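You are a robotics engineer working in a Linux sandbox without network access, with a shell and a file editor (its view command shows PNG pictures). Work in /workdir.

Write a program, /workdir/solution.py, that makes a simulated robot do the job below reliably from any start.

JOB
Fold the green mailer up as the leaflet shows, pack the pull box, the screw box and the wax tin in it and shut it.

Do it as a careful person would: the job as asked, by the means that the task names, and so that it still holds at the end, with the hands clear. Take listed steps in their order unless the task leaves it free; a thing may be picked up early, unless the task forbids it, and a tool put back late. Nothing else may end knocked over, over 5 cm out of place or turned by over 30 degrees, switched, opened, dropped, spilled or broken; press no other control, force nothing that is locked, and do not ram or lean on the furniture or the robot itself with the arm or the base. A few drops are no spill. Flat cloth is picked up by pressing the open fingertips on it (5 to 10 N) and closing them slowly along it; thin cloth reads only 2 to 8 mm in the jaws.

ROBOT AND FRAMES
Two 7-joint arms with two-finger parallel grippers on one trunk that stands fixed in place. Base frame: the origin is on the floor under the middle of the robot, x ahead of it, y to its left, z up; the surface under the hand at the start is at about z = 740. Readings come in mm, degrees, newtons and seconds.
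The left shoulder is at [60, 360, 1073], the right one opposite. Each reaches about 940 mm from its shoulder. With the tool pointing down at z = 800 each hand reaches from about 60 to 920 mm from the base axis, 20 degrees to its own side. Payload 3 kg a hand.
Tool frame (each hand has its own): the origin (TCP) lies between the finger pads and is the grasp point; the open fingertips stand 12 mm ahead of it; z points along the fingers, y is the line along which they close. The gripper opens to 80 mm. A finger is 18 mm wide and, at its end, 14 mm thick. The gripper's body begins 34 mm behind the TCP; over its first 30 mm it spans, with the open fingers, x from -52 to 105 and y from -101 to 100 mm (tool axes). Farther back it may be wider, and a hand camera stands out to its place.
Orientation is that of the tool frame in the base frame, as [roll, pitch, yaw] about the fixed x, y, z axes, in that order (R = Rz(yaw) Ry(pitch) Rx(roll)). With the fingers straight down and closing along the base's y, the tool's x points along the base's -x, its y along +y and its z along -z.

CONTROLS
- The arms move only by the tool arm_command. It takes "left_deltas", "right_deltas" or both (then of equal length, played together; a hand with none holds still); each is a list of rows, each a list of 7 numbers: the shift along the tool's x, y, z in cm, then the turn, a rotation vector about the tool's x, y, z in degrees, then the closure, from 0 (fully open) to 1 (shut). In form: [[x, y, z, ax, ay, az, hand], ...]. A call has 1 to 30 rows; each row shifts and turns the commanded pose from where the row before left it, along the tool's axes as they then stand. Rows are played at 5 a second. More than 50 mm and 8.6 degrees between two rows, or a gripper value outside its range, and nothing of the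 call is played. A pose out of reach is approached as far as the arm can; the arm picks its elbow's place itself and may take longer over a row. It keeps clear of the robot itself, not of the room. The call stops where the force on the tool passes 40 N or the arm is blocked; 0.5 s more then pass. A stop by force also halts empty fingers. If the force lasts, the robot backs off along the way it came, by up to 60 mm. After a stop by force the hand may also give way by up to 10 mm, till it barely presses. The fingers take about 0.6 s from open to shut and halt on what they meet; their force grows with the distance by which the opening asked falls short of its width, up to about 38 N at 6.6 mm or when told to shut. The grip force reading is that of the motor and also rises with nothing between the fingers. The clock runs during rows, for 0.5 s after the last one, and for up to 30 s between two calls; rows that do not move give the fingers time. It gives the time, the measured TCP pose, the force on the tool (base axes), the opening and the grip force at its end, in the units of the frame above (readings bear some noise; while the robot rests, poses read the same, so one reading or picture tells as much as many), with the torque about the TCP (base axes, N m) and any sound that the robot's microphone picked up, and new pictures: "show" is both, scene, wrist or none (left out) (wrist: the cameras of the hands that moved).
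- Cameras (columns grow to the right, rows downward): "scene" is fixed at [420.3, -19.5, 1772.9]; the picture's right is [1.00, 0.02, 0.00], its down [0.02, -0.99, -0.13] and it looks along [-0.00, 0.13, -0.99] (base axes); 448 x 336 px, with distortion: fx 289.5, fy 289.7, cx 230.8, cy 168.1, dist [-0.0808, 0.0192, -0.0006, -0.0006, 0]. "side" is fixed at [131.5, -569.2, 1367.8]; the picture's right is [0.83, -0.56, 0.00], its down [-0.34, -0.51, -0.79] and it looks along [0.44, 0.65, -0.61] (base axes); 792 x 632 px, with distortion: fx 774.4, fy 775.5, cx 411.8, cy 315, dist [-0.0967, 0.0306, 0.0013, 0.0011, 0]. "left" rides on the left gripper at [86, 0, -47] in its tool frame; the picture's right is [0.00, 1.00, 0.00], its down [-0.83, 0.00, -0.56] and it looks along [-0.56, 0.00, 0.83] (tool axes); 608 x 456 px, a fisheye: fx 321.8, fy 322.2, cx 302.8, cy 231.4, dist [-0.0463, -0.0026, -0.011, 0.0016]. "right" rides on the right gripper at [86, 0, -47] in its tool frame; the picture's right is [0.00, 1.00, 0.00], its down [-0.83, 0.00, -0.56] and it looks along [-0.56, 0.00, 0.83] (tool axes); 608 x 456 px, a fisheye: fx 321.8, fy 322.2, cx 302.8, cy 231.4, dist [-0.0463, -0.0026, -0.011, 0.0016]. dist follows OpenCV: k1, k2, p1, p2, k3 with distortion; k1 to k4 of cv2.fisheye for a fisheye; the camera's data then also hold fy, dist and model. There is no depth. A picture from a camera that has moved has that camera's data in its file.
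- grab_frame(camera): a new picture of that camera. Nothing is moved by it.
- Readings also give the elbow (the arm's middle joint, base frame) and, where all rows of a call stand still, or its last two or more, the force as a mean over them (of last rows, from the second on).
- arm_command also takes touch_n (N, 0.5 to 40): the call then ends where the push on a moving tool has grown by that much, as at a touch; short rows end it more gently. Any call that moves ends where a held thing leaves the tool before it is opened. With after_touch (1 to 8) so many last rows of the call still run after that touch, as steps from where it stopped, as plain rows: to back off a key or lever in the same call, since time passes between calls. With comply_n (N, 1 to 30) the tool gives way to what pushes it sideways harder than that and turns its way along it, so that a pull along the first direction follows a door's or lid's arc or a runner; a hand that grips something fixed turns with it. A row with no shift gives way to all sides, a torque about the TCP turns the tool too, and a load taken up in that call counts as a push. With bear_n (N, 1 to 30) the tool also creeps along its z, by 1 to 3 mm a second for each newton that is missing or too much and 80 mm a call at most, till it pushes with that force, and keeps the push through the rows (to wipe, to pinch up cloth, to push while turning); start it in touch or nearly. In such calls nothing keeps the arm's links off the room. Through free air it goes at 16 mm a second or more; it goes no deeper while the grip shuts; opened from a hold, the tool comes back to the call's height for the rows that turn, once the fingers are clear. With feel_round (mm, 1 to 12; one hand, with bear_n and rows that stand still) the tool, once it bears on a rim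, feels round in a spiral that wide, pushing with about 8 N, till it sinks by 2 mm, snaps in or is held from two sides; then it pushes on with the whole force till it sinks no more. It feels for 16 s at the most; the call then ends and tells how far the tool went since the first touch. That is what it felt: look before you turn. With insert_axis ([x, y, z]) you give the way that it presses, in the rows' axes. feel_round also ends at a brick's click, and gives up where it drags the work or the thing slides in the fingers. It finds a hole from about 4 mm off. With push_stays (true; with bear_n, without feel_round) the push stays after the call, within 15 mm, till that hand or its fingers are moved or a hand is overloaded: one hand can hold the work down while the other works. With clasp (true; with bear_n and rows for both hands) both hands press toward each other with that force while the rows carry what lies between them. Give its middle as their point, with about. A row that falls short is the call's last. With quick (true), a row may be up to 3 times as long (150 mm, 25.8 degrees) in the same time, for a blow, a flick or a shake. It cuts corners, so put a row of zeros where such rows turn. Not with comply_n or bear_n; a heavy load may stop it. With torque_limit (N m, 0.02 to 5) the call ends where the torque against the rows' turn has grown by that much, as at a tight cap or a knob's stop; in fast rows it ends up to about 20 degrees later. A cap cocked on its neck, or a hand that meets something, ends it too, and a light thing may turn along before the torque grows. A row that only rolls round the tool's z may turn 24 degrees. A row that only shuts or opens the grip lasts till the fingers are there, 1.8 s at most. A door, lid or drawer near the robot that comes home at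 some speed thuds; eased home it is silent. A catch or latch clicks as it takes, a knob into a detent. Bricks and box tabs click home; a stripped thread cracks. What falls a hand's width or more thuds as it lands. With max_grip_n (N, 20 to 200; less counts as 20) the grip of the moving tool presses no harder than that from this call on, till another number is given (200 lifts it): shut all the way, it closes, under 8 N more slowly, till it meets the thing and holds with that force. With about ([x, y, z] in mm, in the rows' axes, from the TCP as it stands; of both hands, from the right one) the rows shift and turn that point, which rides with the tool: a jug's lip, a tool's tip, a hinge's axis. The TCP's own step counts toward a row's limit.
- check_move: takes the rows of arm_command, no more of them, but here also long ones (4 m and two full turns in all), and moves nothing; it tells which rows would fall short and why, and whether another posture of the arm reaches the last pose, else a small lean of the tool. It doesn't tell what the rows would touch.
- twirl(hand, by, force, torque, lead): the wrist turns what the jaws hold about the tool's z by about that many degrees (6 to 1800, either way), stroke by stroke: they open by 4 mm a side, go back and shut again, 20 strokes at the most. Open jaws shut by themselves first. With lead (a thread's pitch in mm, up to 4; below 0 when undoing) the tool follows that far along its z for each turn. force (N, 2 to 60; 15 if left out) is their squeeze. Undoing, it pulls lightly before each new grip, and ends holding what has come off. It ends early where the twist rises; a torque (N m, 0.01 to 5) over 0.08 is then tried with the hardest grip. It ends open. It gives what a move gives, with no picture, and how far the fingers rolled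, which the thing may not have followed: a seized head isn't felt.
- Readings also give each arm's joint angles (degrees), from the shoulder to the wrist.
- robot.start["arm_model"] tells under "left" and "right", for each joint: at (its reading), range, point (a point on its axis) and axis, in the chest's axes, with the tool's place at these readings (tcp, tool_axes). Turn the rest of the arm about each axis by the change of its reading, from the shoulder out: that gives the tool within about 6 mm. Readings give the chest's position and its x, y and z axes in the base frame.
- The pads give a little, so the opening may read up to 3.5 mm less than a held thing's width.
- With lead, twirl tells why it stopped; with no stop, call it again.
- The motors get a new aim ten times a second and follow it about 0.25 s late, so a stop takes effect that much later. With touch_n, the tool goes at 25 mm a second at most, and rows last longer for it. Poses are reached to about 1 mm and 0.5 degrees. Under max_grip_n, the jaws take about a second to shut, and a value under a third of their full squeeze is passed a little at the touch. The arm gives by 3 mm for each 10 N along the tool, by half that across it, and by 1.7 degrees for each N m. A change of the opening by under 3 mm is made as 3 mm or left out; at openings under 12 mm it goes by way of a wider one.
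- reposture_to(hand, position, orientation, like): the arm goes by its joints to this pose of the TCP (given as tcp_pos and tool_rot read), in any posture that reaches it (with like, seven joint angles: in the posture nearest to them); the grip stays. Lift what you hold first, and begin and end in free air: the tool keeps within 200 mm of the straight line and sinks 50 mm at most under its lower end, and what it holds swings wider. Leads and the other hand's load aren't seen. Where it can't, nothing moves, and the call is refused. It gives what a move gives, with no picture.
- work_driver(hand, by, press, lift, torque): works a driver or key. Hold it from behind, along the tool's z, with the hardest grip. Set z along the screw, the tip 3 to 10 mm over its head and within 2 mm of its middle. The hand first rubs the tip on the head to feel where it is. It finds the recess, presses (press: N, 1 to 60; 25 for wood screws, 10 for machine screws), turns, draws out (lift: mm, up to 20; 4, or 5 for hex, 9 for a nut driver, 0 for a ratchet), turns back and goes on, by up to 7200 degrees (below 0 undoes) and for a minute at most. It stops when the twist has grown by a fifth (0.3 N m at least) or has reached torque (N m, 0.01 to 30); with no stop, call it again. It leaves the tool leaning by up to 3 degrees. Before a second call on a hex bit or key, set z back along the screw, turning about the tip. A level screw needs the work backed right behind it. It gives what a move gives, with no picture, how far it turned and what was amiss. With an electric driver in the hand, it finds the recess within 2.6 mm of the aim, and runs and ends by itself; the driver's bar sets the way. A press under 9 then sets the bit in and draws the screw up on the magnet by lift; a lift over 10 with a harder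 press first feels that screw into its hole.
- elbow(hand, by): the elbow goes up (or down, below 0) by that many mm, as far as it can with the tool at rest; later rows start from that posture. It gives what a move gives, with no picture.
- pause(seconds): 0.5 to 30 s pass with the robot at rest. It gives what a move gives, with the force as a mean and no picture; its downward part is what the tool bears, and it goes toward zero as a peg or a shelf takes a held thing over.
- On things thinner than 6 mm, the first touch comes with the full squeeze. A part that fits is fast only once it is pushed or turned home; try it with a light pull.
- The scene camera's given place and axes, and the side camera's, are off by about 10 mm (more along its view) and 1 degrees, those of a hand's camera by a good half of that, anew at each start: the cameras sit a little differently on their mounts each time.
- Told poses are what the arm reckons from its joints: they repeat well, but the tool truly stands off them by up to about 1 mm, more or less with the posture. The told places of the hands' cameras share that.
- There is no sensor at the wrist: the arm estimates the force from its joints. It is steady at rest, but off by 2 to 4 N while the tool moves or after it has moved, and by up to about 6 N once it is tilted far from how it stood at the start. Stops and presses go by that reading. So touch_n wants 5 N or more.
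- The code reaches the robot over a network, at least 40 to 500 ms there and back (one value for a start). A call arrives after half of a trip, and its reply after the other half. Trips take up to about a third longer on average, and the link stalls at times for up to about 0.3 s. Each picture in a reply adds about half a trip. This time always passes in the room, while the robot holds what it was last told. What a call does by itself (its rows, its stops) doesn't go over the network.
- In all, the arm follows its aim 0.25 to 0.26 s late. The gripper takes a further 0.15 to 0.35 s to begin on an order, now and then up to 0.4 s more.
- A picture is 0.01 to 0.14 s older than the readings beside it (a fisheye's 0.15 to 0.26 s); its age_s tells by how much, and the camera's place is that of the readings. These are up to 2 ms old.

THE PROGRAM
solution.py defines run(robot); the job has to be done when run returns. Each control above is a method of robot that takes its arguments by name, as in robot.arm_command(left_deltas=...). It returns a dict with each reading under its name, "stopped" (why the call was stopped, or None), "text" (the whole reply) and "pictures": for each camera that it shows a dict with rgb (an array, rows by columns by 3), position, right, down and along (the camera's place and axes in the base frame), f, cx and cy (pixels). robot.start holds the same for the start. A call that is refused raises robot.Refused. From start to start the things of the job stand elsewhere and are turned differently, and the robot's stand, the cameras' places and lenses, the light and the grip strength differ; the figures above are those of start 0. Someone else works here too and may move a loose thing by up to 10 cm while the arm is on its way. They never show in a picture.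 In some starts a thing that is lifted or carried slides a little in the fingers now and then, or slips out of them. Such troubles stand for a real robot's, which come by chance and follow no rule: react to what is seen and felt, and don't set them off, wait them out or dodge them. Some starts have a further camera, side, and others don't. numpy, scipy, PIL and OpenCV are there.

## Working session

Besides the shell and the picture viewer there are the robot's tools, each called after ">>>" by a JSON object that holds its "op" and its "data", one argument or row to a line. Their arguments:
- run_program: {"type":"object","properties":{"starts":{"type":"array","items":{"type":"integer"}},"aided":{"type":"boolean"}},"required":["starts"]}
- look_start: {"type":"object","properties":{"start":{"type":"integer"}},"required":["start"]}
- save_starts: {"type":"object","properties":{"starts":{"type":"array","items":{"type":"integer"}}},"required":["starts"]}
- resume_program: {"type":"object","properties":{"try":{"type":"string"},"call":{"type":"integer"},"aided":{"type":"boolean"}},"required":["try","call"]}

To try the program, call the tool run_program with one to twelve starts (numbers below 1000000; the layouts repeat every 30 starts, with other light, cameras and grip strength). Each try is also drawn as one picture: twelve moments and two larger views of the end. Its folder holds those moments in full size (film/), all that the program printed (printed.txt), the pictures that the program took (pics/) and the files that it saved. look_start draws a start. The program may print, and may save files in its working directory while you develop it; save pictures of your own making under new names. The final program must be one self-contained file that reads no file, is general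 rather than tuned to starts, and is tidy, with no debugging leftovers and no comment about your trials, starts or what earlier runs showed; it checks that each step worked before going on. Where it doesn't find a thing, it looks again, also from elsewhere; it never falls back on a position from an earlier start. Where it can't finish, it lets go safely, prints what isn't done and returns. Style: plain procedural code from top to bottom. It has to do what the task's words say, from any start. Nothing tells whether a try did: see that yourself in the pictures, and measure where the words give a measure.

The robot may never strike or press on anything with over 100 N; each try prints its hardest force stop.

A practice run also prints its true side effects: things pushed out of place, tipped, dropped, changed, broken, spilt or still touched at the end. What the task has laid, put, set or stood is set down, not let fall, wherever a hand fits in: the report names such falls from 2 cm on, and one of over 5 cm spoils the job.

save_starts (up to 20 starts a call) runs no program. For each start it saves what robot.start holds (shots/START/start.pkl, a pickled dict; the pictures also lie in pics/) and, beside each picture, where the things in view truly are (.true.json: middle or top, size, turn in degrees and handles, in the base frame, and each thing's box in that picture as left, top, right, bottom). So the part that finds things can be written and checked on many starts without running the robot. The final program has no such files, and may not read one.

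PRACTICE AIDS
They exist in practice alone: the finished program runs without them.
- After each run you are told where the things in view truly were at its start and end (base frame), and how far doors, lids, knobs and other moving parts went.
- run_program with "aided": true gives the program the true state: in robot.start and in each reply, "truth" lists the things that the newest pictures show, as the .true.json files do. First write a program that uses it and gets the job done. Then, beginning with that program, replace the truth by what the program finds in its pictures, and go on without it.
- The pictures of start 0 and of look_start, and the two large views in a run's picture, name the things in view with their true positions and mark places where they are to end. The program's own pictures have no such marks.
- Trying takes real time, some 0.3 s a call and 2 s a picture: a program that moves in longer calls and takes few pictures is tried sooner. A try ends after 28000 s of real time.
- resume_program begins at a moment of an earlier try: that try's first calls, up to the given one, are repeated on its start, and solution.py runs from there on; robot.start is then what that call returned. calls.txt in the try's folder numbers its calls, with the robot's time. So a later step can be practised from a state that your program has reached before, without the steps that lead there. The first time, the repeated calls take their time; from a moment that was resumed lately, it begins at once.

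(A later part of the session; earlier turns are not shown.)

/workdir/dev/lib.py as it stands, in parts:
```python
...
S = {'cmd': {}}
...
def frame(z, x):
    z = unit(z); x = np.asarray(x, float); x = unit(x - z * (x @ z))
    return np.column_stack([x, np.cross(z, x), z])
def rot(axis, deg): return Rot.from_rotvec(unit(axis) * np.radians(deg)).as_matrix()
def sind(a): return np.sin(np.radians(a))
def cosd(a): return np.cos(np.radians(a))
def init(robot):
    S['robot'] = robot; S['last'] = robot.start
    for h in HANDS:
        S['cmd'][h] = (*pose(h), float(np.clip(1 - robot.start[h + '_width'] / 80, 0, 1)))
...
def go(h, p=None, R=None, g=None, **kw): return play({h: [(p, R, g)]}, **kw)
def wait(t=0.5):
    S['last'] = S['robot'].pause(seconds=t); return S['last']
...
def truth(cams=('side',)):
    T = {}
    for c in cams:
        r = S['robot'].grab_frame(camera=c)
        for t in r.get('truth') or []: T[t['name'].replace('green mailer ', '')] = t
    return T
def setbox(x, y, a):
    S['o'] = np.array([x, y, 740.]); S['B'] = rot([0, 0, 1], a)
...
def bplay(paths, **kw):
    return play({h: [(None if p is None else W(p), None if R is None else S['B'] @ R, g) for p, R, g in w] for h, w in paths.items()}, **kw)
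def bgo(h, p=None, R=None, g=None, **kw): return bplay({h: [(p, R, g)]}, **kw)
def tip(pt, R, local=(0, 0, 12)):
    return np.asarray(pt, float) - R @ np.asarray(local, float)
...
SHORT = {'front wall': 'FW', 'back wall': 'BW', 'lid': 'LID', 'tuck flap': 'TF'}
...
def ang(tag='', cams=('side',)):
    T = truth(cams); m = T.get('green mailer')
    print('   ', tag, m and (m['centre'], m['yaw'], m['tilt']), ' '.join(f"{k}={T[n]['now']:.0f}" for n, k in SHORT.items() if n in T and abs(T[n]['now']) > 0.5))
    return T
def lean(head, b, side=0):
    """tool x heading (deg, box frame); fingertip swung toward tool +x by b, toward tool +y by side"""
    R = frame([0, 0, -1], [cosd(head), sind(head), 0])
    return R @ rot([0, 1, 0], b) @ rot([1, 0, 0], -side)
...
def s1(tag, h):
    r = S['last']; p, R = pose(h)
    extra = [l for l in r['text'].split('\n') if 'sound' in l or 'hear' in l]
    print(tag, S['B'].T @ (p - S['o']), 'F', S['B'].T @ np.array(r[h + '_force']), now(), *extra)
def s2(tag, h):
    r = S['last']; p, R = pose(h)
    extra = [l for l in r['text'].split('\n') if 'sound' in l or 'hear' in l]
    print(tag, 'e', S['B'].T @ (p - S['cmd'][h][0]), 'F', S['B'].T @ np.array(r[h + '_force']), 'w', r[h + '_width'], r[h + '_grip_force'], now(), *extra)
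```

>>> {"op": "run_program", "data": {
  "starts": [2],
  "aided": true
}}

```text
start 2: the program ran to its end; ended at 25 s after 17 calls; force stops 2, the hardest at 40 N; side effects: mailer is still touched; picture: runs/012_start2/film.png
truly, at the start (base frame, mm): green mailer middle [380.0, 88.0, 741.0], turned -95.0 degrees; pull box middle [494.0, 335.0, 753.0], turned -100.0 degrees; green mailer inside top [384.0, 88.0, 743.0], turned -95.0 degrees; screw box middle [386.0, -291.0, 748.0], turned -98.0 degrees; wax tin middle [480.0, -307.0, 749.0], turned -96.0 degrees; green mailer left lid wing middle [560.0, 176.0, 741.0], turned to 0.0 degrees (shut 90.0, open 0.0); green mailer left back ear middle [474.0, 195.0, 741.0], turned to 0.0 degrees (shut 90.0, open 0.0); green mailer left inner wall middle [396.0, 276.0, 741.0], turned to 0.0 degrees (shut 90.0, open 0.0); green mailer left wall top middle [394.0, 244.0, 741.0], turned to 0.0 degrees (shut 90.0, open 0.0); green mailer left outer wall middle [391.0, 211.0, 741.0], turned to -0.0 degrees (shut 90.0, open 0.0); green mailer lid middle [550.0, 73.0, 741.0], turned to -0.0 degrees (shut 90.0, open 0.0); green mailer back wall middle [466.0, 81.0, 741.0], turned to -0.0 degrees (shut 90.0, open 0.0); green mailer tuck flap middle [630.0, 66.0, 741.0], turned to -0.0 degrees (shut 90.0, open 0.0); green mailer left front ear middle [306.0, 210.0, 741.0], turned to -0.0 degrees (shut 90.0, open 0.0); green mailer right lid wing middle [541.0, -30.0, 741.0], turned to 0.0 degrees (shut 90.0, open 0.0); mailer leaflet middle [824.0, 32.0, 873.0], turned -97.0 degrees
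truly, at the end (base frame, mm): green mailer middle [390.0, 89.0, 741.0], turned -95.0 degrees; pull box middle [494.0, 335.0, 753.0], turned -100.0 degrees; green mailer inside top [394.0, 89.0, 743.0], turned -95.0 degrees; screw box middle [386.0, -291.0, 748.0], turned -98.0 degrees; wax tin middle [480.0, -307.0, 749.0], turned -96.0 degrees; green mailer front wall middle [304.0, 97.0, 742.0], turned to 0.7 degrees (shut 90.0, open 0.0); green mailer right front ear middle [295.0, -17.0, 742.0], turned to 1.0 degrees (shut 90.0, open 0.0); green mailer right outer wall middle [379.0, -33.0, 742.0], turned to 0.3 degrees (shut 90.0, open 0.0); green mailer right wall top middle [376.0, -66.0, 742.0], turned to -0.1 degrees (shut 90.0, open 0.0); green mailer left front ear middle [316.0, 212.0, 742.0], turned to 0.2 degrees (shut 90.0, open 0.0); green mailer back wall middle [475.0, 82.0, 742.0], turned to 0.0 degrees (shut 90.0, open 0.0); green mailer right inner wall middle [373.0, -98.0, 742.0], turned to -0.1 degrees (shut 90.0, open 0.0); green mailer left outer wall middle [401.0, 212.0, 742.0], turned to 0.2 degrees (shut 90.0, open 0.0); green mailer right back ear middle [464.0, -33.0, 742.0], turned to 0.0 degrees (shut 90.0, open 0.0); green mailer left wall top middle [404.0, 245.0, 742.0], turned to 0.0 degrees (shut 90.0, open 0.0); green mailer left back ear middle [484.0, 196.0, 742.0], turned to 0.2 degrees (shut 90.0, open 0.0)
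truly, parts that move: green mailer left lid wing turns from 90 (shut) to 0 (open) degrees: 0 at the start, 0 to 0 on the way, 0 at the end; green mailer left back ear turns from 90 (shut) to 0 (open) degrees: 0 at the start, 0 to 0.2 on the way, 0.2 at the end; green mailer left inner wall turns from 90 (shut) to 0 (open) degrees: 0 at the start, 0 to 0 on the way, 0 at the end; green mailer left wall top turns from 90 (shut) to 0 (open) degrees: 0 at the start, 0 to 0 on the way, 0 at the end; green mailer left outer wall turns from 90 (shut) to 0 (open) degrees: -0 at the start, -0 to 0.2 on the way, 0.2 at the end; green mailer lid turns from 90 (shut) to 0 (open) degrees: -0 at the start, -0 to -0 on the way, -0 at the end; green mailer back wall turns from 90 (shut) to 0 (open) degrees: -0 at the start, -0 to -0 on the way, 0 at the end; green mailer tuck flap turns from 90 (shut) to 0 (open) degrees: -0 at the start, -0 to -0 on the way, -0 at the end
press e [ 0.1  0.6 11.2] F [-4.9 -6.1 25.1] w 79.4 0.1 ([380.0, 89.0, 741.0], -95.0, 0) 
     ([380.0, 89.0, 741.0], -95.0, 0) 
  stopped: stopped in row 1 (right hand): the force on the tool passed its limit at 40 N (the readings are from after the stop); the commanded pose is now the measured one
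close e [-0.3 -0.   0. ] F [ 0.4 -0.7  1.2] w 68.5 0.0 ([387.0, 89.0, 742.0], -95.0, 0) FW=0.3 Rfe=1.0 Row=0.6
t4 e [ 2.2  1.7 11.1] F [ 1.  -1.9 21.7] w 65.2 0.1 ([386.0, 89.0, 741.0], -95.0, 0) FW=0.4 Rfe=1.0 Row=0.5
t8 e [1.9 1.8 9.7] F [ 0.5 -4.  23.6] w 64.8 0.1 ([386.0, 89.0, 741.0], -95.0, 0) FW=0.4 Rfe=1.0 Row=0.5
t12 e [1.5 1.6 9.4] F [ 1.1 -4.  22.7] w 64.7 0.0 ([386.0, 89.0, 741.0], -95.0, 0) FW=0.4 Rfe=1.0 Row=0.5
t16 e [1.7 1.9 8.9] F [-0.4 -2.8 22.7] w 64.3 0.0 ([386.0, 89.0, 741.0], -95.0, 0) FW=0.4 Rfe=1.0 Row=0.5
t20 e [2.1 1.7 8.6] F [ 1.5 -2.2 20.9] w 60.3 0.1 ([386.0, 89.0, 741.0], -95.0, 0) FW=0.4 Rfe=1.0 Row=0.5
t24 e [1.7 1.7 8.2] F [-1.2 -3.  23.8] w 59.6 0.1 ([386.0, 89.0, 741.0], -95.0, 0) FW=0.4 Rfe=1.0 Row=0.5
t28 e [1.  1.9 8.5] F [-3.5 -2.9 23.8] w 59.2 0.2 ([386.0, 89.0, 741.0], -95.0, 0) FW=0.4 Rfe=1.0 Row=0.5
t32 e [0.  1.9 8.5] F [-3.2 -1.  26.7] w 58.7 0.0 ([386.0, 89.0, 741.0], -95.0, 0) FW=0.4 Rfe=1.0 Row=0.5
     ([386.0, 89.0, 741.0], -95.0, 0) Rfe=1
  stopped: stopped in row 3 (right hand): the force on the tool passed its limit at 40 N (the readings are from after the stop); the commanded pose is now the measured one
open e [ 0.1 -0.3 -1.6] F [ 4.6 -1.1  5.5] w 59.6 0.1 ([390.0, 89.0, 741.0], -95.0, 0) FW=0.7 Rfe=1.0 Row=0.3
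```

```bash
cd /workdir; cat dev/lib.py > solution.py; cat >> solution.py <<'EOF'
def run(robot):
    init(robot); setbox(380, 88, -4.9)
    R0 = lean(270, 0); V = -35
    R = rot([0, 1, 0], -3.0) @ R0; A = (0, 38, 12)
    bgo('right', tip([-124, V, 150], R, A), R, 1 - 76 / 80)
    bgo('right', tip([-124, V, 10], R, A))
    bplay({'right': [(tip([-124, V, 0.4], R, A), R, None), (tip([-112, V, 0.4], R, A), R, None)]}, step=3); ang(); s2('in', 'right')
    def at(t, w, depth, wc=None):
        R = rot([0, 1, 0], t) @ R0
        return tip([-112 + 76 + 14, V, 3 - depth], R, (0, -w / 2 - 14, 12)), R, 1 - (wc or w) / 80
    bplay({'right': [at(-1.8, 76, 0), at(0.3, 76, 10)]}, step=2); s2('press', 'right')
    bgo('right', *at(0.3, 76, 10, 70.5), step=2); wait(); s2('close', 'right')
    for t, w, wc in ((4, 75, 70.5), (8, 75, 70.5), (12, 74, 70.5), (16, 73, 67), (20, 72, 67), (24, 71, 63.5), (28, 69, 63.5), (32, 67, 60)):
        bgo('right', *at(t, w, 12, wc), astep=2); s2(f't{t}', 'right')
    ang()
    if S['last']['right_grip_force'] > 2:
        for t, w, wc in ((28, 69, 64), (24, 71, 67.5), (20, 72, 71), (16, 73, 75), (12, 74, 79)):
            bgo('right', *at(t, w, 12, wc), astep=2); s2(f't{t}', 'right')
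    p, R, g = S['cmd']['right']; go('right', p + [0, 0, 60], step=4); wait(3); s2('open', 'right')
EOF
```

```text
(no output)
```

>>> {"op": "run_program", "data": {
  "starts": [2],
  "aided": true
}}

```text
start 2: the program ran to its end; ended at 30 s after 18 calls; force stops 1, the hardest at 40 N; side effects: none; picture: runs/013_start2/film.png
truly, at the start (base frame, mm): green mailer middle [380.0, 88.0, 741.0], turned -95.0 degrees; pull box middle [494.0, 335.0, 753.0], turned -100.0 degrees; green mailer inside top [384.0, 88.0, 743.0], turned -95.0 degrees; screw box middle [386.0, -291.0, 748.0], turned -98.0 degrees; wax tin middle [480.0, -307.0, 749.0], turned -96.0 degrees; green mailer left lid wing middle [560.0, 176.0, 741.0], turned to 0.0 degrees (shut 90.0, open 0.0); green mailer left back ear middle [474.0, 195.0, 741.0], turned to 0.0 degrees (shut 90.0, open 0.0); green mailer left inner wall middle [396.0, 276.0, 741.0], turned to 0.0 degrees (shut 90.0, open 0.0); green mailer left wall top middle [394.0, 244.0, 741.0], turned to 0.0 degrees (shut 90.0, open 0.0); green mailer left outer wall middle [391.0, 211.0, 741.0], turned to -0.0 degrees (shut 90.0, open 0.0); green mailer lid middle [550.0, 73.0, 741.0], turned to -0.0 degrees (shut 90.0, open 0.0); green mailer back wall middle [466.0, 81.0, 741.0], turned to -0.0 degrees (shut 90.0, open 0.0); green mailer tuck flap middle [630.0, 66.0, 741.0], turned to -0.0 degrees (shut 90.0, open 0.0); green mailer left front ear middle [306.0, 210.0, 741.0], turned to -0.0 degrees (shut 90.0, open 0.0); green mailer right lid wing middle [541.0, -30.0, 741.0], turned to 0.0 degrees (shut 90.0, open 0.0); mailer leaflet middle [824.0, 32.0, 873.0], turned -97.0 degrees
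truly, at the end (base frame, mm): green mailer middle [388.0, 89.0, 742.0], turned -95.0 degrees; pull box middle [494.0, 335.0, 753.0], turned -100.0 degrees; green mailer inside top [391.0, 88.0, 743.0], turned -95.0 degrees; screw box middle [386.0, -291.0, 748.0], turned -98.0 degrees; wax tin middle [480.0, -307.0, 749.0], turned -96.0 degrees; green mailer front wall middle [302.0, 96.0, 742.0], turned to 0.2 degrees (shut 90.0, open 0.0); green mailer right front ear middle [293.0, -18.0, 742.0], turned to 0.0 degrees (shut 90.0, open 0.0); green mailer right outer wall middle [376.0, -34.0, 742.0], turned to 0.2 degrees (shut 90.0, open 0.0); green mailer right wall top middle [374.0, -67.0, 742.0], turned to 0.0 degrees (shut 90.0, open 0.0); green mailer back wall middle [473.0, 81.0, 742.0], turned to -0.0 degrees (shut 90.0, open 0.0); green mailer left front ear middle [313.0, 211.0, 742.0], turned to 0.0 degrees (shut 90.0, open 0.0); green mailer right inner wall middle [371.0, -99.0, 742.0], turned to -0.0 degrees (shut 90.0, open 0.0); green mailer right back ear middle [462.0, -33.0, 742.0], turned to 0.0 degrees (shut 90.0, open 0.0); green mailer left outer wall middle [399.0, 211.0, 742.0], turned to 0.0 degrees (shut 90.0, open 0.0); green mailer left wall top middle [401.0, 244.0, 742.0], turned to 0.0 degrees (shut 90.0, open 0.0); green mailer left back ear middle [482.0, 195.0, 742.0], turned to 0.0 degrees (shut 90.0, open 0.0)
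truly, parts that move: green mailer left lid wing turns from 90 (shut) to 0 (open) degrees: 0 at the start, 0 to 0 on the way, 0 at the end; green mailer left back ear turns from 90 (shut) to 0 (open) degrees: 0 at the start, 0 to 0 on the way, 0 at the end; green mailer left inner wall turns from 90 (shut) to 0 (open) degrees: 0 at the start, 0 to 0 on the way, 0 at the end; green mailer left wall top turns from 90 (shut) to 0 (open) degrees: 0 at the start, 0 to 0 on the way, 0 at the end; green mailer left outer wall turns from 90 (shut) to 0 (open) degrees: -0 at the start, -0 to 0.1 on the way, 0 at the end; green mailer lid turns from 90 (shut) to 0 (open) degrees: -0 at the start, -0 to -0 on the way, -0 at the end; green mailer back wall turns from 90 (shut) to 0 (open) degrees: -0 at the start, -0 to -0 on the way, -0 at the end; green mailer tuck flap turns from 90 (shut) to 0 (open) degrees: -0 at the start, -0 to -0 on the way, -0 at the end
     ([383.0, 88.0, 742.0], -95.0, 0) 
in e [-0.4  0.1  0.6] F [-0.2  0.8  0.8] w 76.0 0.1 ([383.0, 88.0, 742.0], -95.0, 0) 
  stopped: stopped in row 6 (right hand): the force on the tool passed its limit at 40 N (the readings are from after the stop); the commanded pose is now the measured one
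press e [0. 0. 0.] F [0.6 0.4 0.4] w 76.0 0.3 ([384.0, 89.0, 741.0], -95.0, 0) 
close e [0.6 1.5 8.8] F [-4.  -3.9 20.9] w 70.6 2.4 ([387.0, 89.0, 741.0], -95.0, 0) FW=0.8
t4 e [0.2 1.8 9.9] F [-5.6 -4.7 22.8] w 70.4 1.5 ([387.0, 89.0, 741.0], -95.0, 0) FW=4.9
t8 e [1.2 2.  9.1] F [-2.  -2.4 20.2] w 69.2 0.0 ([387.0, 89.0, 741.0], -95.0, 0) 
t12 e [0.7 2.1 8.4] F [-4.5 -1.9 20.8] w 68.7 0.0 ([387.0, 89.0, 741.0], -95.0, 0) 
t16 e [1.1 2.3 8.2] F [-2.7 -2.1 19.8] w 66.4 0.1 ([387.0, 89.0, 741.0], -95.0, 0) 
t20 e [0.7 2.1 7.9] F [-5.3 -3.4 21.2] w 65.9 0.1 ([387.0, 89.0, 741.0], -95.0, 0) 
t24 e [1.6 2.3 7.5] F [-1.  -0.6 21.5] w 61.5 0.2 ([387.0, 90.0, 741.0], -95.0, 0) 
t28 e [0.6 2.2 7.4] F [-3.3 -1.8 23.1] w 60.9 0.0 ([387.0, 90.0, 741.0], -95.0, 0) 
t32 e [-0.1  2.   7.8] F [-5.2 -1.1 24.3] w 60.5 0.0 ([387.0, 90.0, 741.0], -95.0, 0) 
     ([387.0, 90.0, 741.0], -95.0, 0) 
open e [ 1.  -0.2 -0.2] F [-0.2  0.4  1.7] w 59.6 0.0 ([388.0, 89.0, 742.0], -95.0, 0)
```

```bash
cd /workdir; cat >> dev/lib.py <<'EOF'
UP = np.array([0, 0, 1.])
def angle_of(k):
    for t in S['last'].get('truth') or []:
        if SHORT.get(t['name'].replace('green mailer ', '')) == k: return t['now']
def pinch_lift(h, edge, out, cam, L, depth=7, tmax=32, w0=76, sq=5.5, verbose=True):
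    """edge: xy of the free edge; out: outward unit; cam: +1/-1 side of the camera; L: panel length"""
    out = np.array([*out, 0.]); edge = np.array([*edge, 0.]); ax = np.cross(out, UP)   # turning about ax raises the outer end
    R0 = frame(-UP, cam * ax); s = np.sign(R0[:, 1] @ out)
    R = rot(ax, -3.0) @ R0; A = (0, s * w0 / 2, 12)
    bgo(h, tip(edge + 10 * out + 120 * UP, R, A), R, 1 - w0 / 80)
    bgo(h, tip(edge + 10 * out + 10 * UP, R, A))
    bplay({h: [(tip(edge + 10 * out + .4 * UP, R, A), R, None), (tip(edge - 2 * out + .4 * UP, R, A), R, None)]}, step=3)
    Bp = edge - (2 + w0 + 14) * out
    def at(t, d, wc):
        # distance from B's outer edge to the panel's edge
        c = w0 + 14 - L; t0 = max(t, 0) + 1.5
        D = c * cosd(t0) + np.sqrt(L * L - (c * sind(t0))**2)
        R = rot(ax, t) @ R0
        return tip(Bp + (3 - d) * UP, R, (0, -s * (D - 14) / 2 - s * 14, 12)), R, 1 - wc / 80
    def width(t):
        c = w0 + 14 - L; t0 = max(t, 0) + 1.5
        return c * cosd(t0) + np.sqrt(L * L - (c * sind(t0))**2) - 14
    bplay({h: [at(-1.8, 0, w0), at(-0.3, depth, w0)]}, step=1.5); s2('press', h)
    wc = w0 - sq
    bgo(h, *at(-0.3, depth, wc)); wait(); s2('close', h)
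    for t in range(4, tmax + 1, 4):
        if width(t) - sq < wc - 2: wc -= 3.2
        bgo(h, *at(t, depth + min(3, t / 2), wc), astep=2)
        if verbose: s2(f't{t}', h)
        if S['last'][h + '_grip_force'] < 1: break
    p, R, g = S['cmd'][h]; go(h, p + [0, 0, 8], step=2); go(h, p + [0, 0, 12], None, max(0, g - .15)); go(h, p + [0, 0, 100]); wait(1); s2('open', h)
EOF
cat dev/lib.py > solution.py; cat >> solution.py <<'EOF'
def run(robot):
    init(robot); setbox(380, 88, -4.9)
    ang()
    pinch_lift('right', [-114.5, -35], [-1, 0], -1, 58)
    T = ang(); c = T['green mailer']['centre']; setbox(c[0], c[1], -4.9)
    pinch_lift('right', [0, -216], [0, -1], 1, 56)
    ang()
EOF
```

```text
(no output)
```

>>> {"op": "run_program", "data": {
  "starts": [2],
  "aided": true
}}

```text
start 2: the program ran to its end; ended at 47 s after 32 calls; force stops 0; side effects: none; picture: runs/014_start2/film.png
truly, at the start (base frame, mm): green mailer middle [380.0, 88.0, 741.0], turned -95.0 degrees; pull box middle [494.0, 335.0, 753.0], turned -100.0 degrees; green mailer inside top [384.0, 88.0, 743.0], turned -95.0 degrees; screw box middle [386.0, -291.0, 748.0], turned -98.0 degrees; wax tin middle [480.0, -307.0, 749.0], turned -96.0 degrees; green mailer left lid wing middle [560.0, 176.0, 741.0], turned to 0.0 degrees (shut 90.0, open 0.0); green mailer left back ear middle [474.0, 195.0, 741.0], turned to 0.0 degrees (shut 90.0, open 0.0); green mailer left inner wall middle [396.0, 276.0, 741.0], turned to 0.0 degrees (shut 90.0, open 0.0); green mailer left wall top middle [394.0, 244.0, 741.0], turned to 0.0 degrees (shut 90.0, open 0.0); green mailer left outer wall middle [391.0, 211.0, 741.0], turned to -0.0 degrees (shut 90.0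, open 0.0); green mailer lid middle [550.0, 73.0, 741.0], turned to -0.0 degrees (shut 90.0, open 0.0); green mailer back wall middle [466.0, 81.0, 741.0], turned to -0.0 degrees (shut 90.0, open 0.0); green mailer tuck flap middle [630.0, 66.0, 741.0], turned to -0.0 degrees (shut 90.0, open 0.0); green mailer left front ear middle [306.0, 210.0, 741.0], turned to -0.0 degrees (shut 90.0, open 0.0); green mailer right lid wing middle [541.0, -30.0, 741.0], turned to 0.0 degrees (shut 90.0, open 0.0); mailer leaflet middle [824.0, 32.0, 873.0], turned -97.0 degrees
truly, at the end (base frame, mm): green mailer middle [388.0, 106.0, 742.0], turned -95.0 degrees; pull box middle [494.0, 335.0, 753.0], turned -100.0 degrees; green mailer inside top [392.0, 106.0, 743.0], turned -95.0 degrees; screw box middle [386.0, -291.0, 748.0], turned -98.0 degrees; wax tin middle [480.0, -307.0, 749.0], turned -96.0 degrees; green mailer right inner wall middle [370.0, -81.0, 745.0], turned to 6.3 degrees (shut 90.0, open 0.0); green mailer right wall top middle [373.0, -49.0, 742.0], turned to 1.2 degrees (shut 90.0, open 0.0); green mailer right outer wall middle [376.0, -17.0, 742.0], turned to -0.0 degrees (shut 90.0, open 0.0); green mailer right back ear middle [461.0, -16.0, 742.0], turned to 0.1 degrees (shut 90.0, open 0.0); green mailer right front ear middle [293.0, 0.0, 742.0], turned to 0.2 degrees (shut 90.0, open 0.0); green mailer right lid wing middle [549.0, -14.0, 742.0], turned to 0.1 degrees (shut 90.0, open 0.0); green mailer back wall middle [474.0, 98.0, 742.0], turned to -0.0 degrees (shut 90.0, open 0.0); green mailer front wall middle [303.0, 114.0, 742.0], turned to 0.1 degrees (shut 90.0, open 0.0); green mailer left lid wing middle [568.0, 193.0, 742.0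], turned to 0.0 degrees (shut 90.0, open 0.0); green mailer left back ear middle [483.0, 212.0, 742.0], turned to 0.0 degrees (shut 90.0, open 0.0); green mailer lid middle [558.0, 90.0, 742.0], turned to 0.0 degrees (shut 90.0, open 0.0)
truly, parts that move: green mailer left lid wing turns from 90 (shut) to 0 (open) degrees: 0 at the start, 0 to 0 on the way, 0 at the end; green mailer left back ear turns from 90 (shut) to 0 (open) degrees: 0 at the start, 0 to 0 on the way, 0 at the end; green mailer left inner wall turns from 90 (shut) to 0 (open) degrees: 0 at the start, 0 to 0 on the way, 0 at the end; green mailer left wall top turns from 90 (shut) to 0 (open) degrees: 0 at the start, 0 to 0 on the way, -0 at the end; green mailer left outer wall turns from 90 (shut) to 0 (open) degrees: -0 at the start, -0 to 0.1 on the way, 0 at the end; green mailer lid turns from 90 (shut) to 0 (open) degrees: -0 at the start, -0 to -0 on the way, 0 at the end; green mailer back wall turns from 90 (shut) to 0 (open) degrees: -0 at the start, -0 to -0 on the way, -0 at the end; green mailer tuck flap turns from 90 (shut) to 0 (open) degrees: -0 at the start, -0 to -0 on the way, -0 at the end
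     ([380.0, 88.0, 741.0], -95.0, 0) 
press e [0.1 0.3 6. ] F [-0.5 -5.9 14. ] w 76.0 0.0 ([383.0, 89.0, 741.0], -95.0, 0) 
close e [-0.3  0.8  6.1] F [-0.7 -4.5 15. ] w 72.9 6.6 ([384.0, 89.0, 741.0], -95.0, 0) 
t4 e [-0.2  1.3  7.2] F [-3.4 -4.6 15.6] w 72.7 5.4 ([384.0, 89.0, 741.0], -95.0, 0) FW=5.6
t8 e [0.  1.1 7.4] F [-5.2 -2.1 16. ] w 72.2 4.1 ([385.0, 89.0, 741.0], -95.0, 0) FW=10.1
t12 e [0.6 1.5 7.1] F [ 0.4 -2.7 15.3] w 70.1 0.0 ([385.0, 89.0, 741.0], -95.0, 0) 
open e [ 0.3  0.4 -0.1] F [ 1.9 -0.4 -0.1] w 79.9 0.0 ([386.0, 89.0, 741.0], -95.0, 0) 
     ([386.0, 89.0, 741.0], -95.0, 0) 
press e [0.2 1.3 5.9] F [-3.5 -3.  16.4] w 75.9 0.1 ([386.0, 93.0, 741.0], -95.0, 0) Rwt=0.6 Riw=-0.5
close e [0.7 1.  5.9] F [-3.9 -4.2 16. ] w 74.1 13.2 ([386.0, 93.0, 741.0], -95.0, 0) Rwt=0.8 Riw=-0.7
t4 e [1.  1.  6.9] F [-1.  -8.1 22.3] w 73.9 12.6 ([386.0, 93.0, 741.0], -95.0, 0) Rwt=3.0 Riw=2.6
t8 e [0.9 0.6 7.2] F [-1.7 -6.9 20.7] w 73.6 11.1 ([386.0, 93.0, 741.0], -95.0, 0) Rwt=4.9 Riw=5.8
t12 e [0.9 0.6 7. ] F [-0.5 -7.5 20.2] w 73.1 9.5 ([386.0, 93.0, 741.0], -95.0, 0) Rwt=7.8 Riw=8.7
t16 e [1.1 0.8 7.4] F [-0.8 -3.  21.4] w 71.5 14.8 ([386.0, 94.0, 741.0], -95.0, 0) Rwt=9.9 Riw=12.6
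t20 e [1.  0.8 7.4] F [ 0.7 -7.9 21.7] w 70.7 12.0 ([386.0, 95.0, 741.0], -95.0, 0) Rwt=11.9 Riw=16.2
t24 e [1.4 0.7 6.1] F [-1.  -6.2 17. ] w 62.4 0.1 ([388.0, 105.0, 741.0], -95.0, 0) Rwt=1.2 Riw=6.3
open e [-0.2  0.9  0.3] F [0.5 0.6 1.4] w 76.2 0.1 ([388.0, 106.0, 742.0], -95.0, 0) Rwt=1.2 Riw=6.3
     ([388.0, 106.0, 742.0], -95.0, 0) Rwt=1 Riw=6
```

```bash
cd /workdir; cat >> dev/lib.py <<'EOF'
def ratchet(h, edge, out, cam, L, depth=7, w0=70):
    out = np.array([*out, 0.]); edge = np.array([*edge, 0.]); ax = np.cross(out, UP)
    R0 = frame(-UP, cam * ax); s = np.sign(R0[:, 1] @ out)
    R = rot(ax, -3.0) @ R0; A = (0, s * w0 / 2, 12)
    bgo(h, tip(edge + 10 * out + 120 * UP, R, A), R, 1 - w0 / 80)
    bgo(h, tip(edge + 10 * out + 10 * UP, R, A))
    bplay({h: [(tip(edge + 10 * out + .4 * UP, R, A), R, None), (tip(edge - 2 * out + .4 * UP, R, A), R, None)]}, step=3)
    Bp = edge - (2 + w0 + 14) * out
    def at(t, d, w, wc):
        R = rot(ax, t) @ R0
        return tip(Bp + (3 - d) * UP, R, (0, -s * w / 2 - s * 14, 12)), R, 1 - wc / 80
    bplay({h: [at(-1.8, 0, w0, w0), at(-0.3, depth, w0, w0)]}, step=1.5)
    wc = w0 - 7
    bgo(h, *at(1, depth, w0 - 1, wc)) if 0 else bgo(h, *at(-.3, depth, w0 - 1, wc))
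    wait(); s2('close', h)
    w = S['last'][h + '_width']
    bplay({h: [at(4, depth + 2, w, wc), at(15, depth + 2, w - 1, wc)]}, astep=2); s2('t15', h)
    bgo(h, *at(7, depth + 1, w, wc), astep=3); s2('t7', h)
    bgo(h, *at(7, depth, w + 6, w + 6)); s2('opened', h)
    bgo(h, *at(-0.3, depth, w + 6, w + 6), astep=3); s2('down', h)
    wc -= 2
    bgo(h, *at(-0.3, depth, w, wc)); wait(); s2('close', h)
    bplay({h: [at(4, depth + 2, w, wc), at(14, depth + 2, w - 1, wc), at(20, depth + 2, w - 2, wc - 3.2), at(27, depth + 2, w - 4, wc - 3.2)]}, astep=2); s2('t27', h)
    bgo(h, *at(20, depth, w - 2, wc), astep=3); s2('t20', h)
    bgo(h, *at(18, -3, w + 8, w + 8), step=3); s2('opened', h)
    p, R, g = S['cmd'][h]; go(h, p + [0, 0, 120]); s2('up', h)
def rebox(cams=('side',)):
    T = truth(cams); m = T['green mailer']; c = m['centre']
    a = m['yaw'] + 90
    for n, sg in (('left outer wall', 1), ('right outer wall', -1)):
        pass
    setbox(c[0], c[1], a); print('   box', c, a, ' '.join(f"{k}={T[n]['now']:.0f}" for n, k in SHORT.items() if n in T and abs(T[n]['now']) > 0.5))
    return T
EOF
cat dev/lib.py > solution.py; cat >> solution.py <<'EOF'
def run(robot):
    init(robot); rebox()
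    ratchet('right', [-114.5, -35], [-1, 0], -1, 58)
    bgo('right', [-130, -150, 200], lean(180, -30), 1.0)
    rebox()
    a0 = angle_of('FW')
    if a0 < 15: return
    RL = lean(180, 42)
    bgo('left', tip([5, 25, 120], RL), RL, 0.0)
    bgo('left', tip([5, 25, 15], RL))
    bgo('left', tip([5, 25, 3], RL), step=2); s1('hold', 'left')
    RR = lean(180, -30); E = (-9, 0, 12); V = -30
    def at(a, r=48): return tip([-56.5 - r * cosd(a) - 1.5 * sind(a), V, 1.5 + r * sind(a) - 1.5 * cosd(a)], RR, E), RR, None
    bgo('right', tip([-130, V, 60], RR, E)); bgo('right', tip([-130, V, 13], RR, E)); bgo('right', *at(15), step=10)
    prev = 15
    for amax in (50, 70, 90, 100, 105, 110):
        bplay({'right': [at(a) for a in range(prev + 5, amax + 1, 5)]}, step=10); s2(f'fold {amax}', 'right')
        prev = amax - 35
        bplay({'right': [at(a) for a in range(amax, prev - 1, -5)]}, step=10); s2('  back', 'right')
    wait(10); s2('  later', 'right'); ang()
EOF
```

```text
(no output)
```

>>> {"op": "run_program", "data": {
  "starts": [2],
  "aided": true
}}

```text
start 2: the program ran to its end; ended at 33 s after 19 calls; force stops 1, the hardest at 40 N; side effects: none; picture: runs/015_start2/film.png
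truly, at the start (base frame, mm): green mailer middle [380.0, 88.0, 741.0], turned -95.0 degrees; pull box middle [494.0, 335.0, 753.0], turned -100.0 degrees; green mailer inside top [384.0, 88.0, 743.0], turned -95.0 degrees; screw box middle [386.0, -291.0, 748.0], turned -98.0 degrees; wax tin middle [480.0, -307.0, 749.0], turned -96.0 degrees; green mailer left lid wing middle [560.0, 176.0, 741.0], turned to 0.0 degrees (shut 90.0, open 0.0); green mailer left back ear middle [474.0, 195.0, 741.0], turned to 0.0 degrees (shut 90.0, open 0.0); green mailer left inner wall middle [396.0, 276.0, 741.0], turned to 0.0 degrees (shut 90.0, open 0.0); green mailer left wall top middle [394.0, 244.0, 741.0], turned to 0.0 degrees (shut 90.0, open 0.0); green mailer left outer wall middle [391.0, 211.0, 741.0], turned to -0.0 degrees (shut 90.0, open 0.0); green mailer lid middle [550.0, 73.0, 741.0], turned to -0.0 degrees (shut 90.0, open 0.0); green mailer back wall middle [466.0, 81.0, 741.0], turned to -0.0 degrees (shut 90.0, open 0.0); green mailer tuck flap middle [630.0, 66.0, 741.0], turned to -0.0 degrees (shut 90.0, open 0.0); green mailer left front ear middle [306.0, 210.0, 741.0], turned to -0.0 degrees (shut 90.0, open 0.0); green mailer right lid wing middle [541.0, -30.0, 741.0], turned to 0.0 degrees (shut 90.0, open 0.0); mailer leaflet middle [824.0, 32.0, 873.0], turned -97.0 degrees
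truly, at the end (base frame, mm): green mailer middle [393.0, 89.0, 742.0], turned -95.0 degrees; pull box middle [494.0, 335.0, 753.0], turned -100.0 degrees; green mailer inside top [397.0, 88.0, 743.0], turned -95.0 degrees; screw box middle [386.0, -291.0, 748.0], turned -98.0 degrees; wax tin middle [480.0, -307.0, 749.0], turned -96.0 degrees; green mailer right front ear middle [299.0, -19.0, 742.0], turned to 0.0 degrees (shut 90.0, open 0.0); green mailer right wall top middle [380.0, -67.0, 742.0], turned to 0.0 degrees (shut 90.0, open 0.0); green mailer right outer wall middle [383.0, -34.0, 742.0], turned to 0.3 degrees (shut 90.0, open 0.0); green mailer right inner wall middle [377.0, -99.0, 742.0], turned to -0.0 degrees (shut 90.0, open 0.0); green mailer front wall middle [307.0, 96.0, 742.0], turned to 0.4 degrees (shut 90.0, open 0.0); green mailer left lid wing middle [572.0, 178.0, 742.0], turned to 0.0 degrees (shut 90.0, open 0.0); green mailer left back ear middle [487.0, 196.0, 742.0], turned to 0.2 degrees (shut 90.0, open 0.0); green mailer left inner wall middle [408.0, 276.0, 742.0], turned to -0.0 degrees (shut 90.0, open 0.0); green mailer left wall top middle [406.0, 244.0, 742.0], turned to -0.0 degrees (shut 90.0, open 0.0); green mailer left outer wall middle [403.0, 211.0, 742.0], turned to 0.2 degrees (shut 90.0, open 0.0); green mailer right back ear middle [468.0, -33.0, 742.0], turned to 0.0 degrees (shut 90.0, open 0.0)
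truly, parts that move: green mailer left lid wing turns from 90 (shut) to 0 (open) degrees: 0 at the start, 0 to 0 on the way, 0 at the end; green mailer left back ear turns from 90 (shut) to 0 (open) degrees: 0 at the start, 0 to 0.2 on the way, 0.2 at the end; green mailer left inner wall turns from 90 (shut) to 0 (open) degrees: 0 at the start, 0 to 0 on the way, -0 at the end; green mailer left wall top turns from 90 (shut) to 0 (open) degrees: 0 at the start, 0 to 0 on the way, -0 at the end; green mailer left outer wall turns from 90 (shut) to 0 (open) degrees: -0 at the start, -0 to 0.2 on the way, 0.2 at the end; green mailer lid turns from 90 (shut) to 0 (open) degrees: -0 at the start, -0 to -0 on the way, -0 at the end; green mailer back wall turns from 90 (shut) to 0 (open) degrees: -0 at the start, -0 to -0 on the way, -0 at the end; green mailer tuck flap turns from 90 (shut) to 0 (open) degrees: -0 at the start, -0 to -0 on the way, -0 at the end
   box [380.0, 88.0, 741.0] -5.0 
close e [-0.4  0.9  6.8] F [-4.4 -3.1 14.9] w 62.9 1.1 ([386.0, 88.0, 741.0], -95.0, 0) FW=0.3
t15 e [-0.6  1.9  7. ] F [-4.2  2.6 14.5] w 61.5 0.0 ([389.0, 89.0, 741.0], -95.0, 0) FW=1.0
t7 e [0.5 2.3 6.4] F [-1.3  1.2 12.5] w 62.3 0.1 ([390.0, 89.0, 741.0], -95.0, 0) FW=1.0
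opened e [1.4 2.2 5.6] F [0.7 0.4 9.5] w 69.2 0.2 ([391.0, 89.0, 741.0], -95.0, 0) FW=1.1
down e [1.2 2.2 6.5] F [ 1.4  1.2 13. ] w 69.4 0.5 ([391.0, 89.0, 741.0], -95.0, 0) FW=1.1
close e [0.4 2.1 6.4] F [-2.4 -0.7 14.8] w 61.7 4.1 ([391.0, 89.0, 742.0], -95.0, 0) FW=0.9
t27 e [-0.4  1.7  6.9] F [-3.8  2.5 17.7] w 57.0 0.0 ([391.0, 89.0, 741.0], -95.0, 0) 
  stopped: stopped in row 2 (right hand): the force on the tool passed its limit at 40 N (the readings are from after the stop); the commanded pose is now the measured one
t20 e [0. 0. 0.] F [-0.2 -0.3  6.9] w 60.5 0.0 ([392.0, 89.0, 741.0], -95.0, 0) FW=0.4
opened e [-1.  -0.6 -1.1] F [2.9 0.5 0.3] w 70.6 0.0 ([393.0, 89.0, 742.0], -95.0, 0) FW=0.4 Row=0.3
up e [ 0.5 -1.  -2. ] F [0.4 0.  0. ] w 70.6 0.0 ([393.0, 89.0, 742.0], -95.0, 0) FW=0.4 Row=0.3
   box [393.0, 89.0, 742.0] -5.0
```

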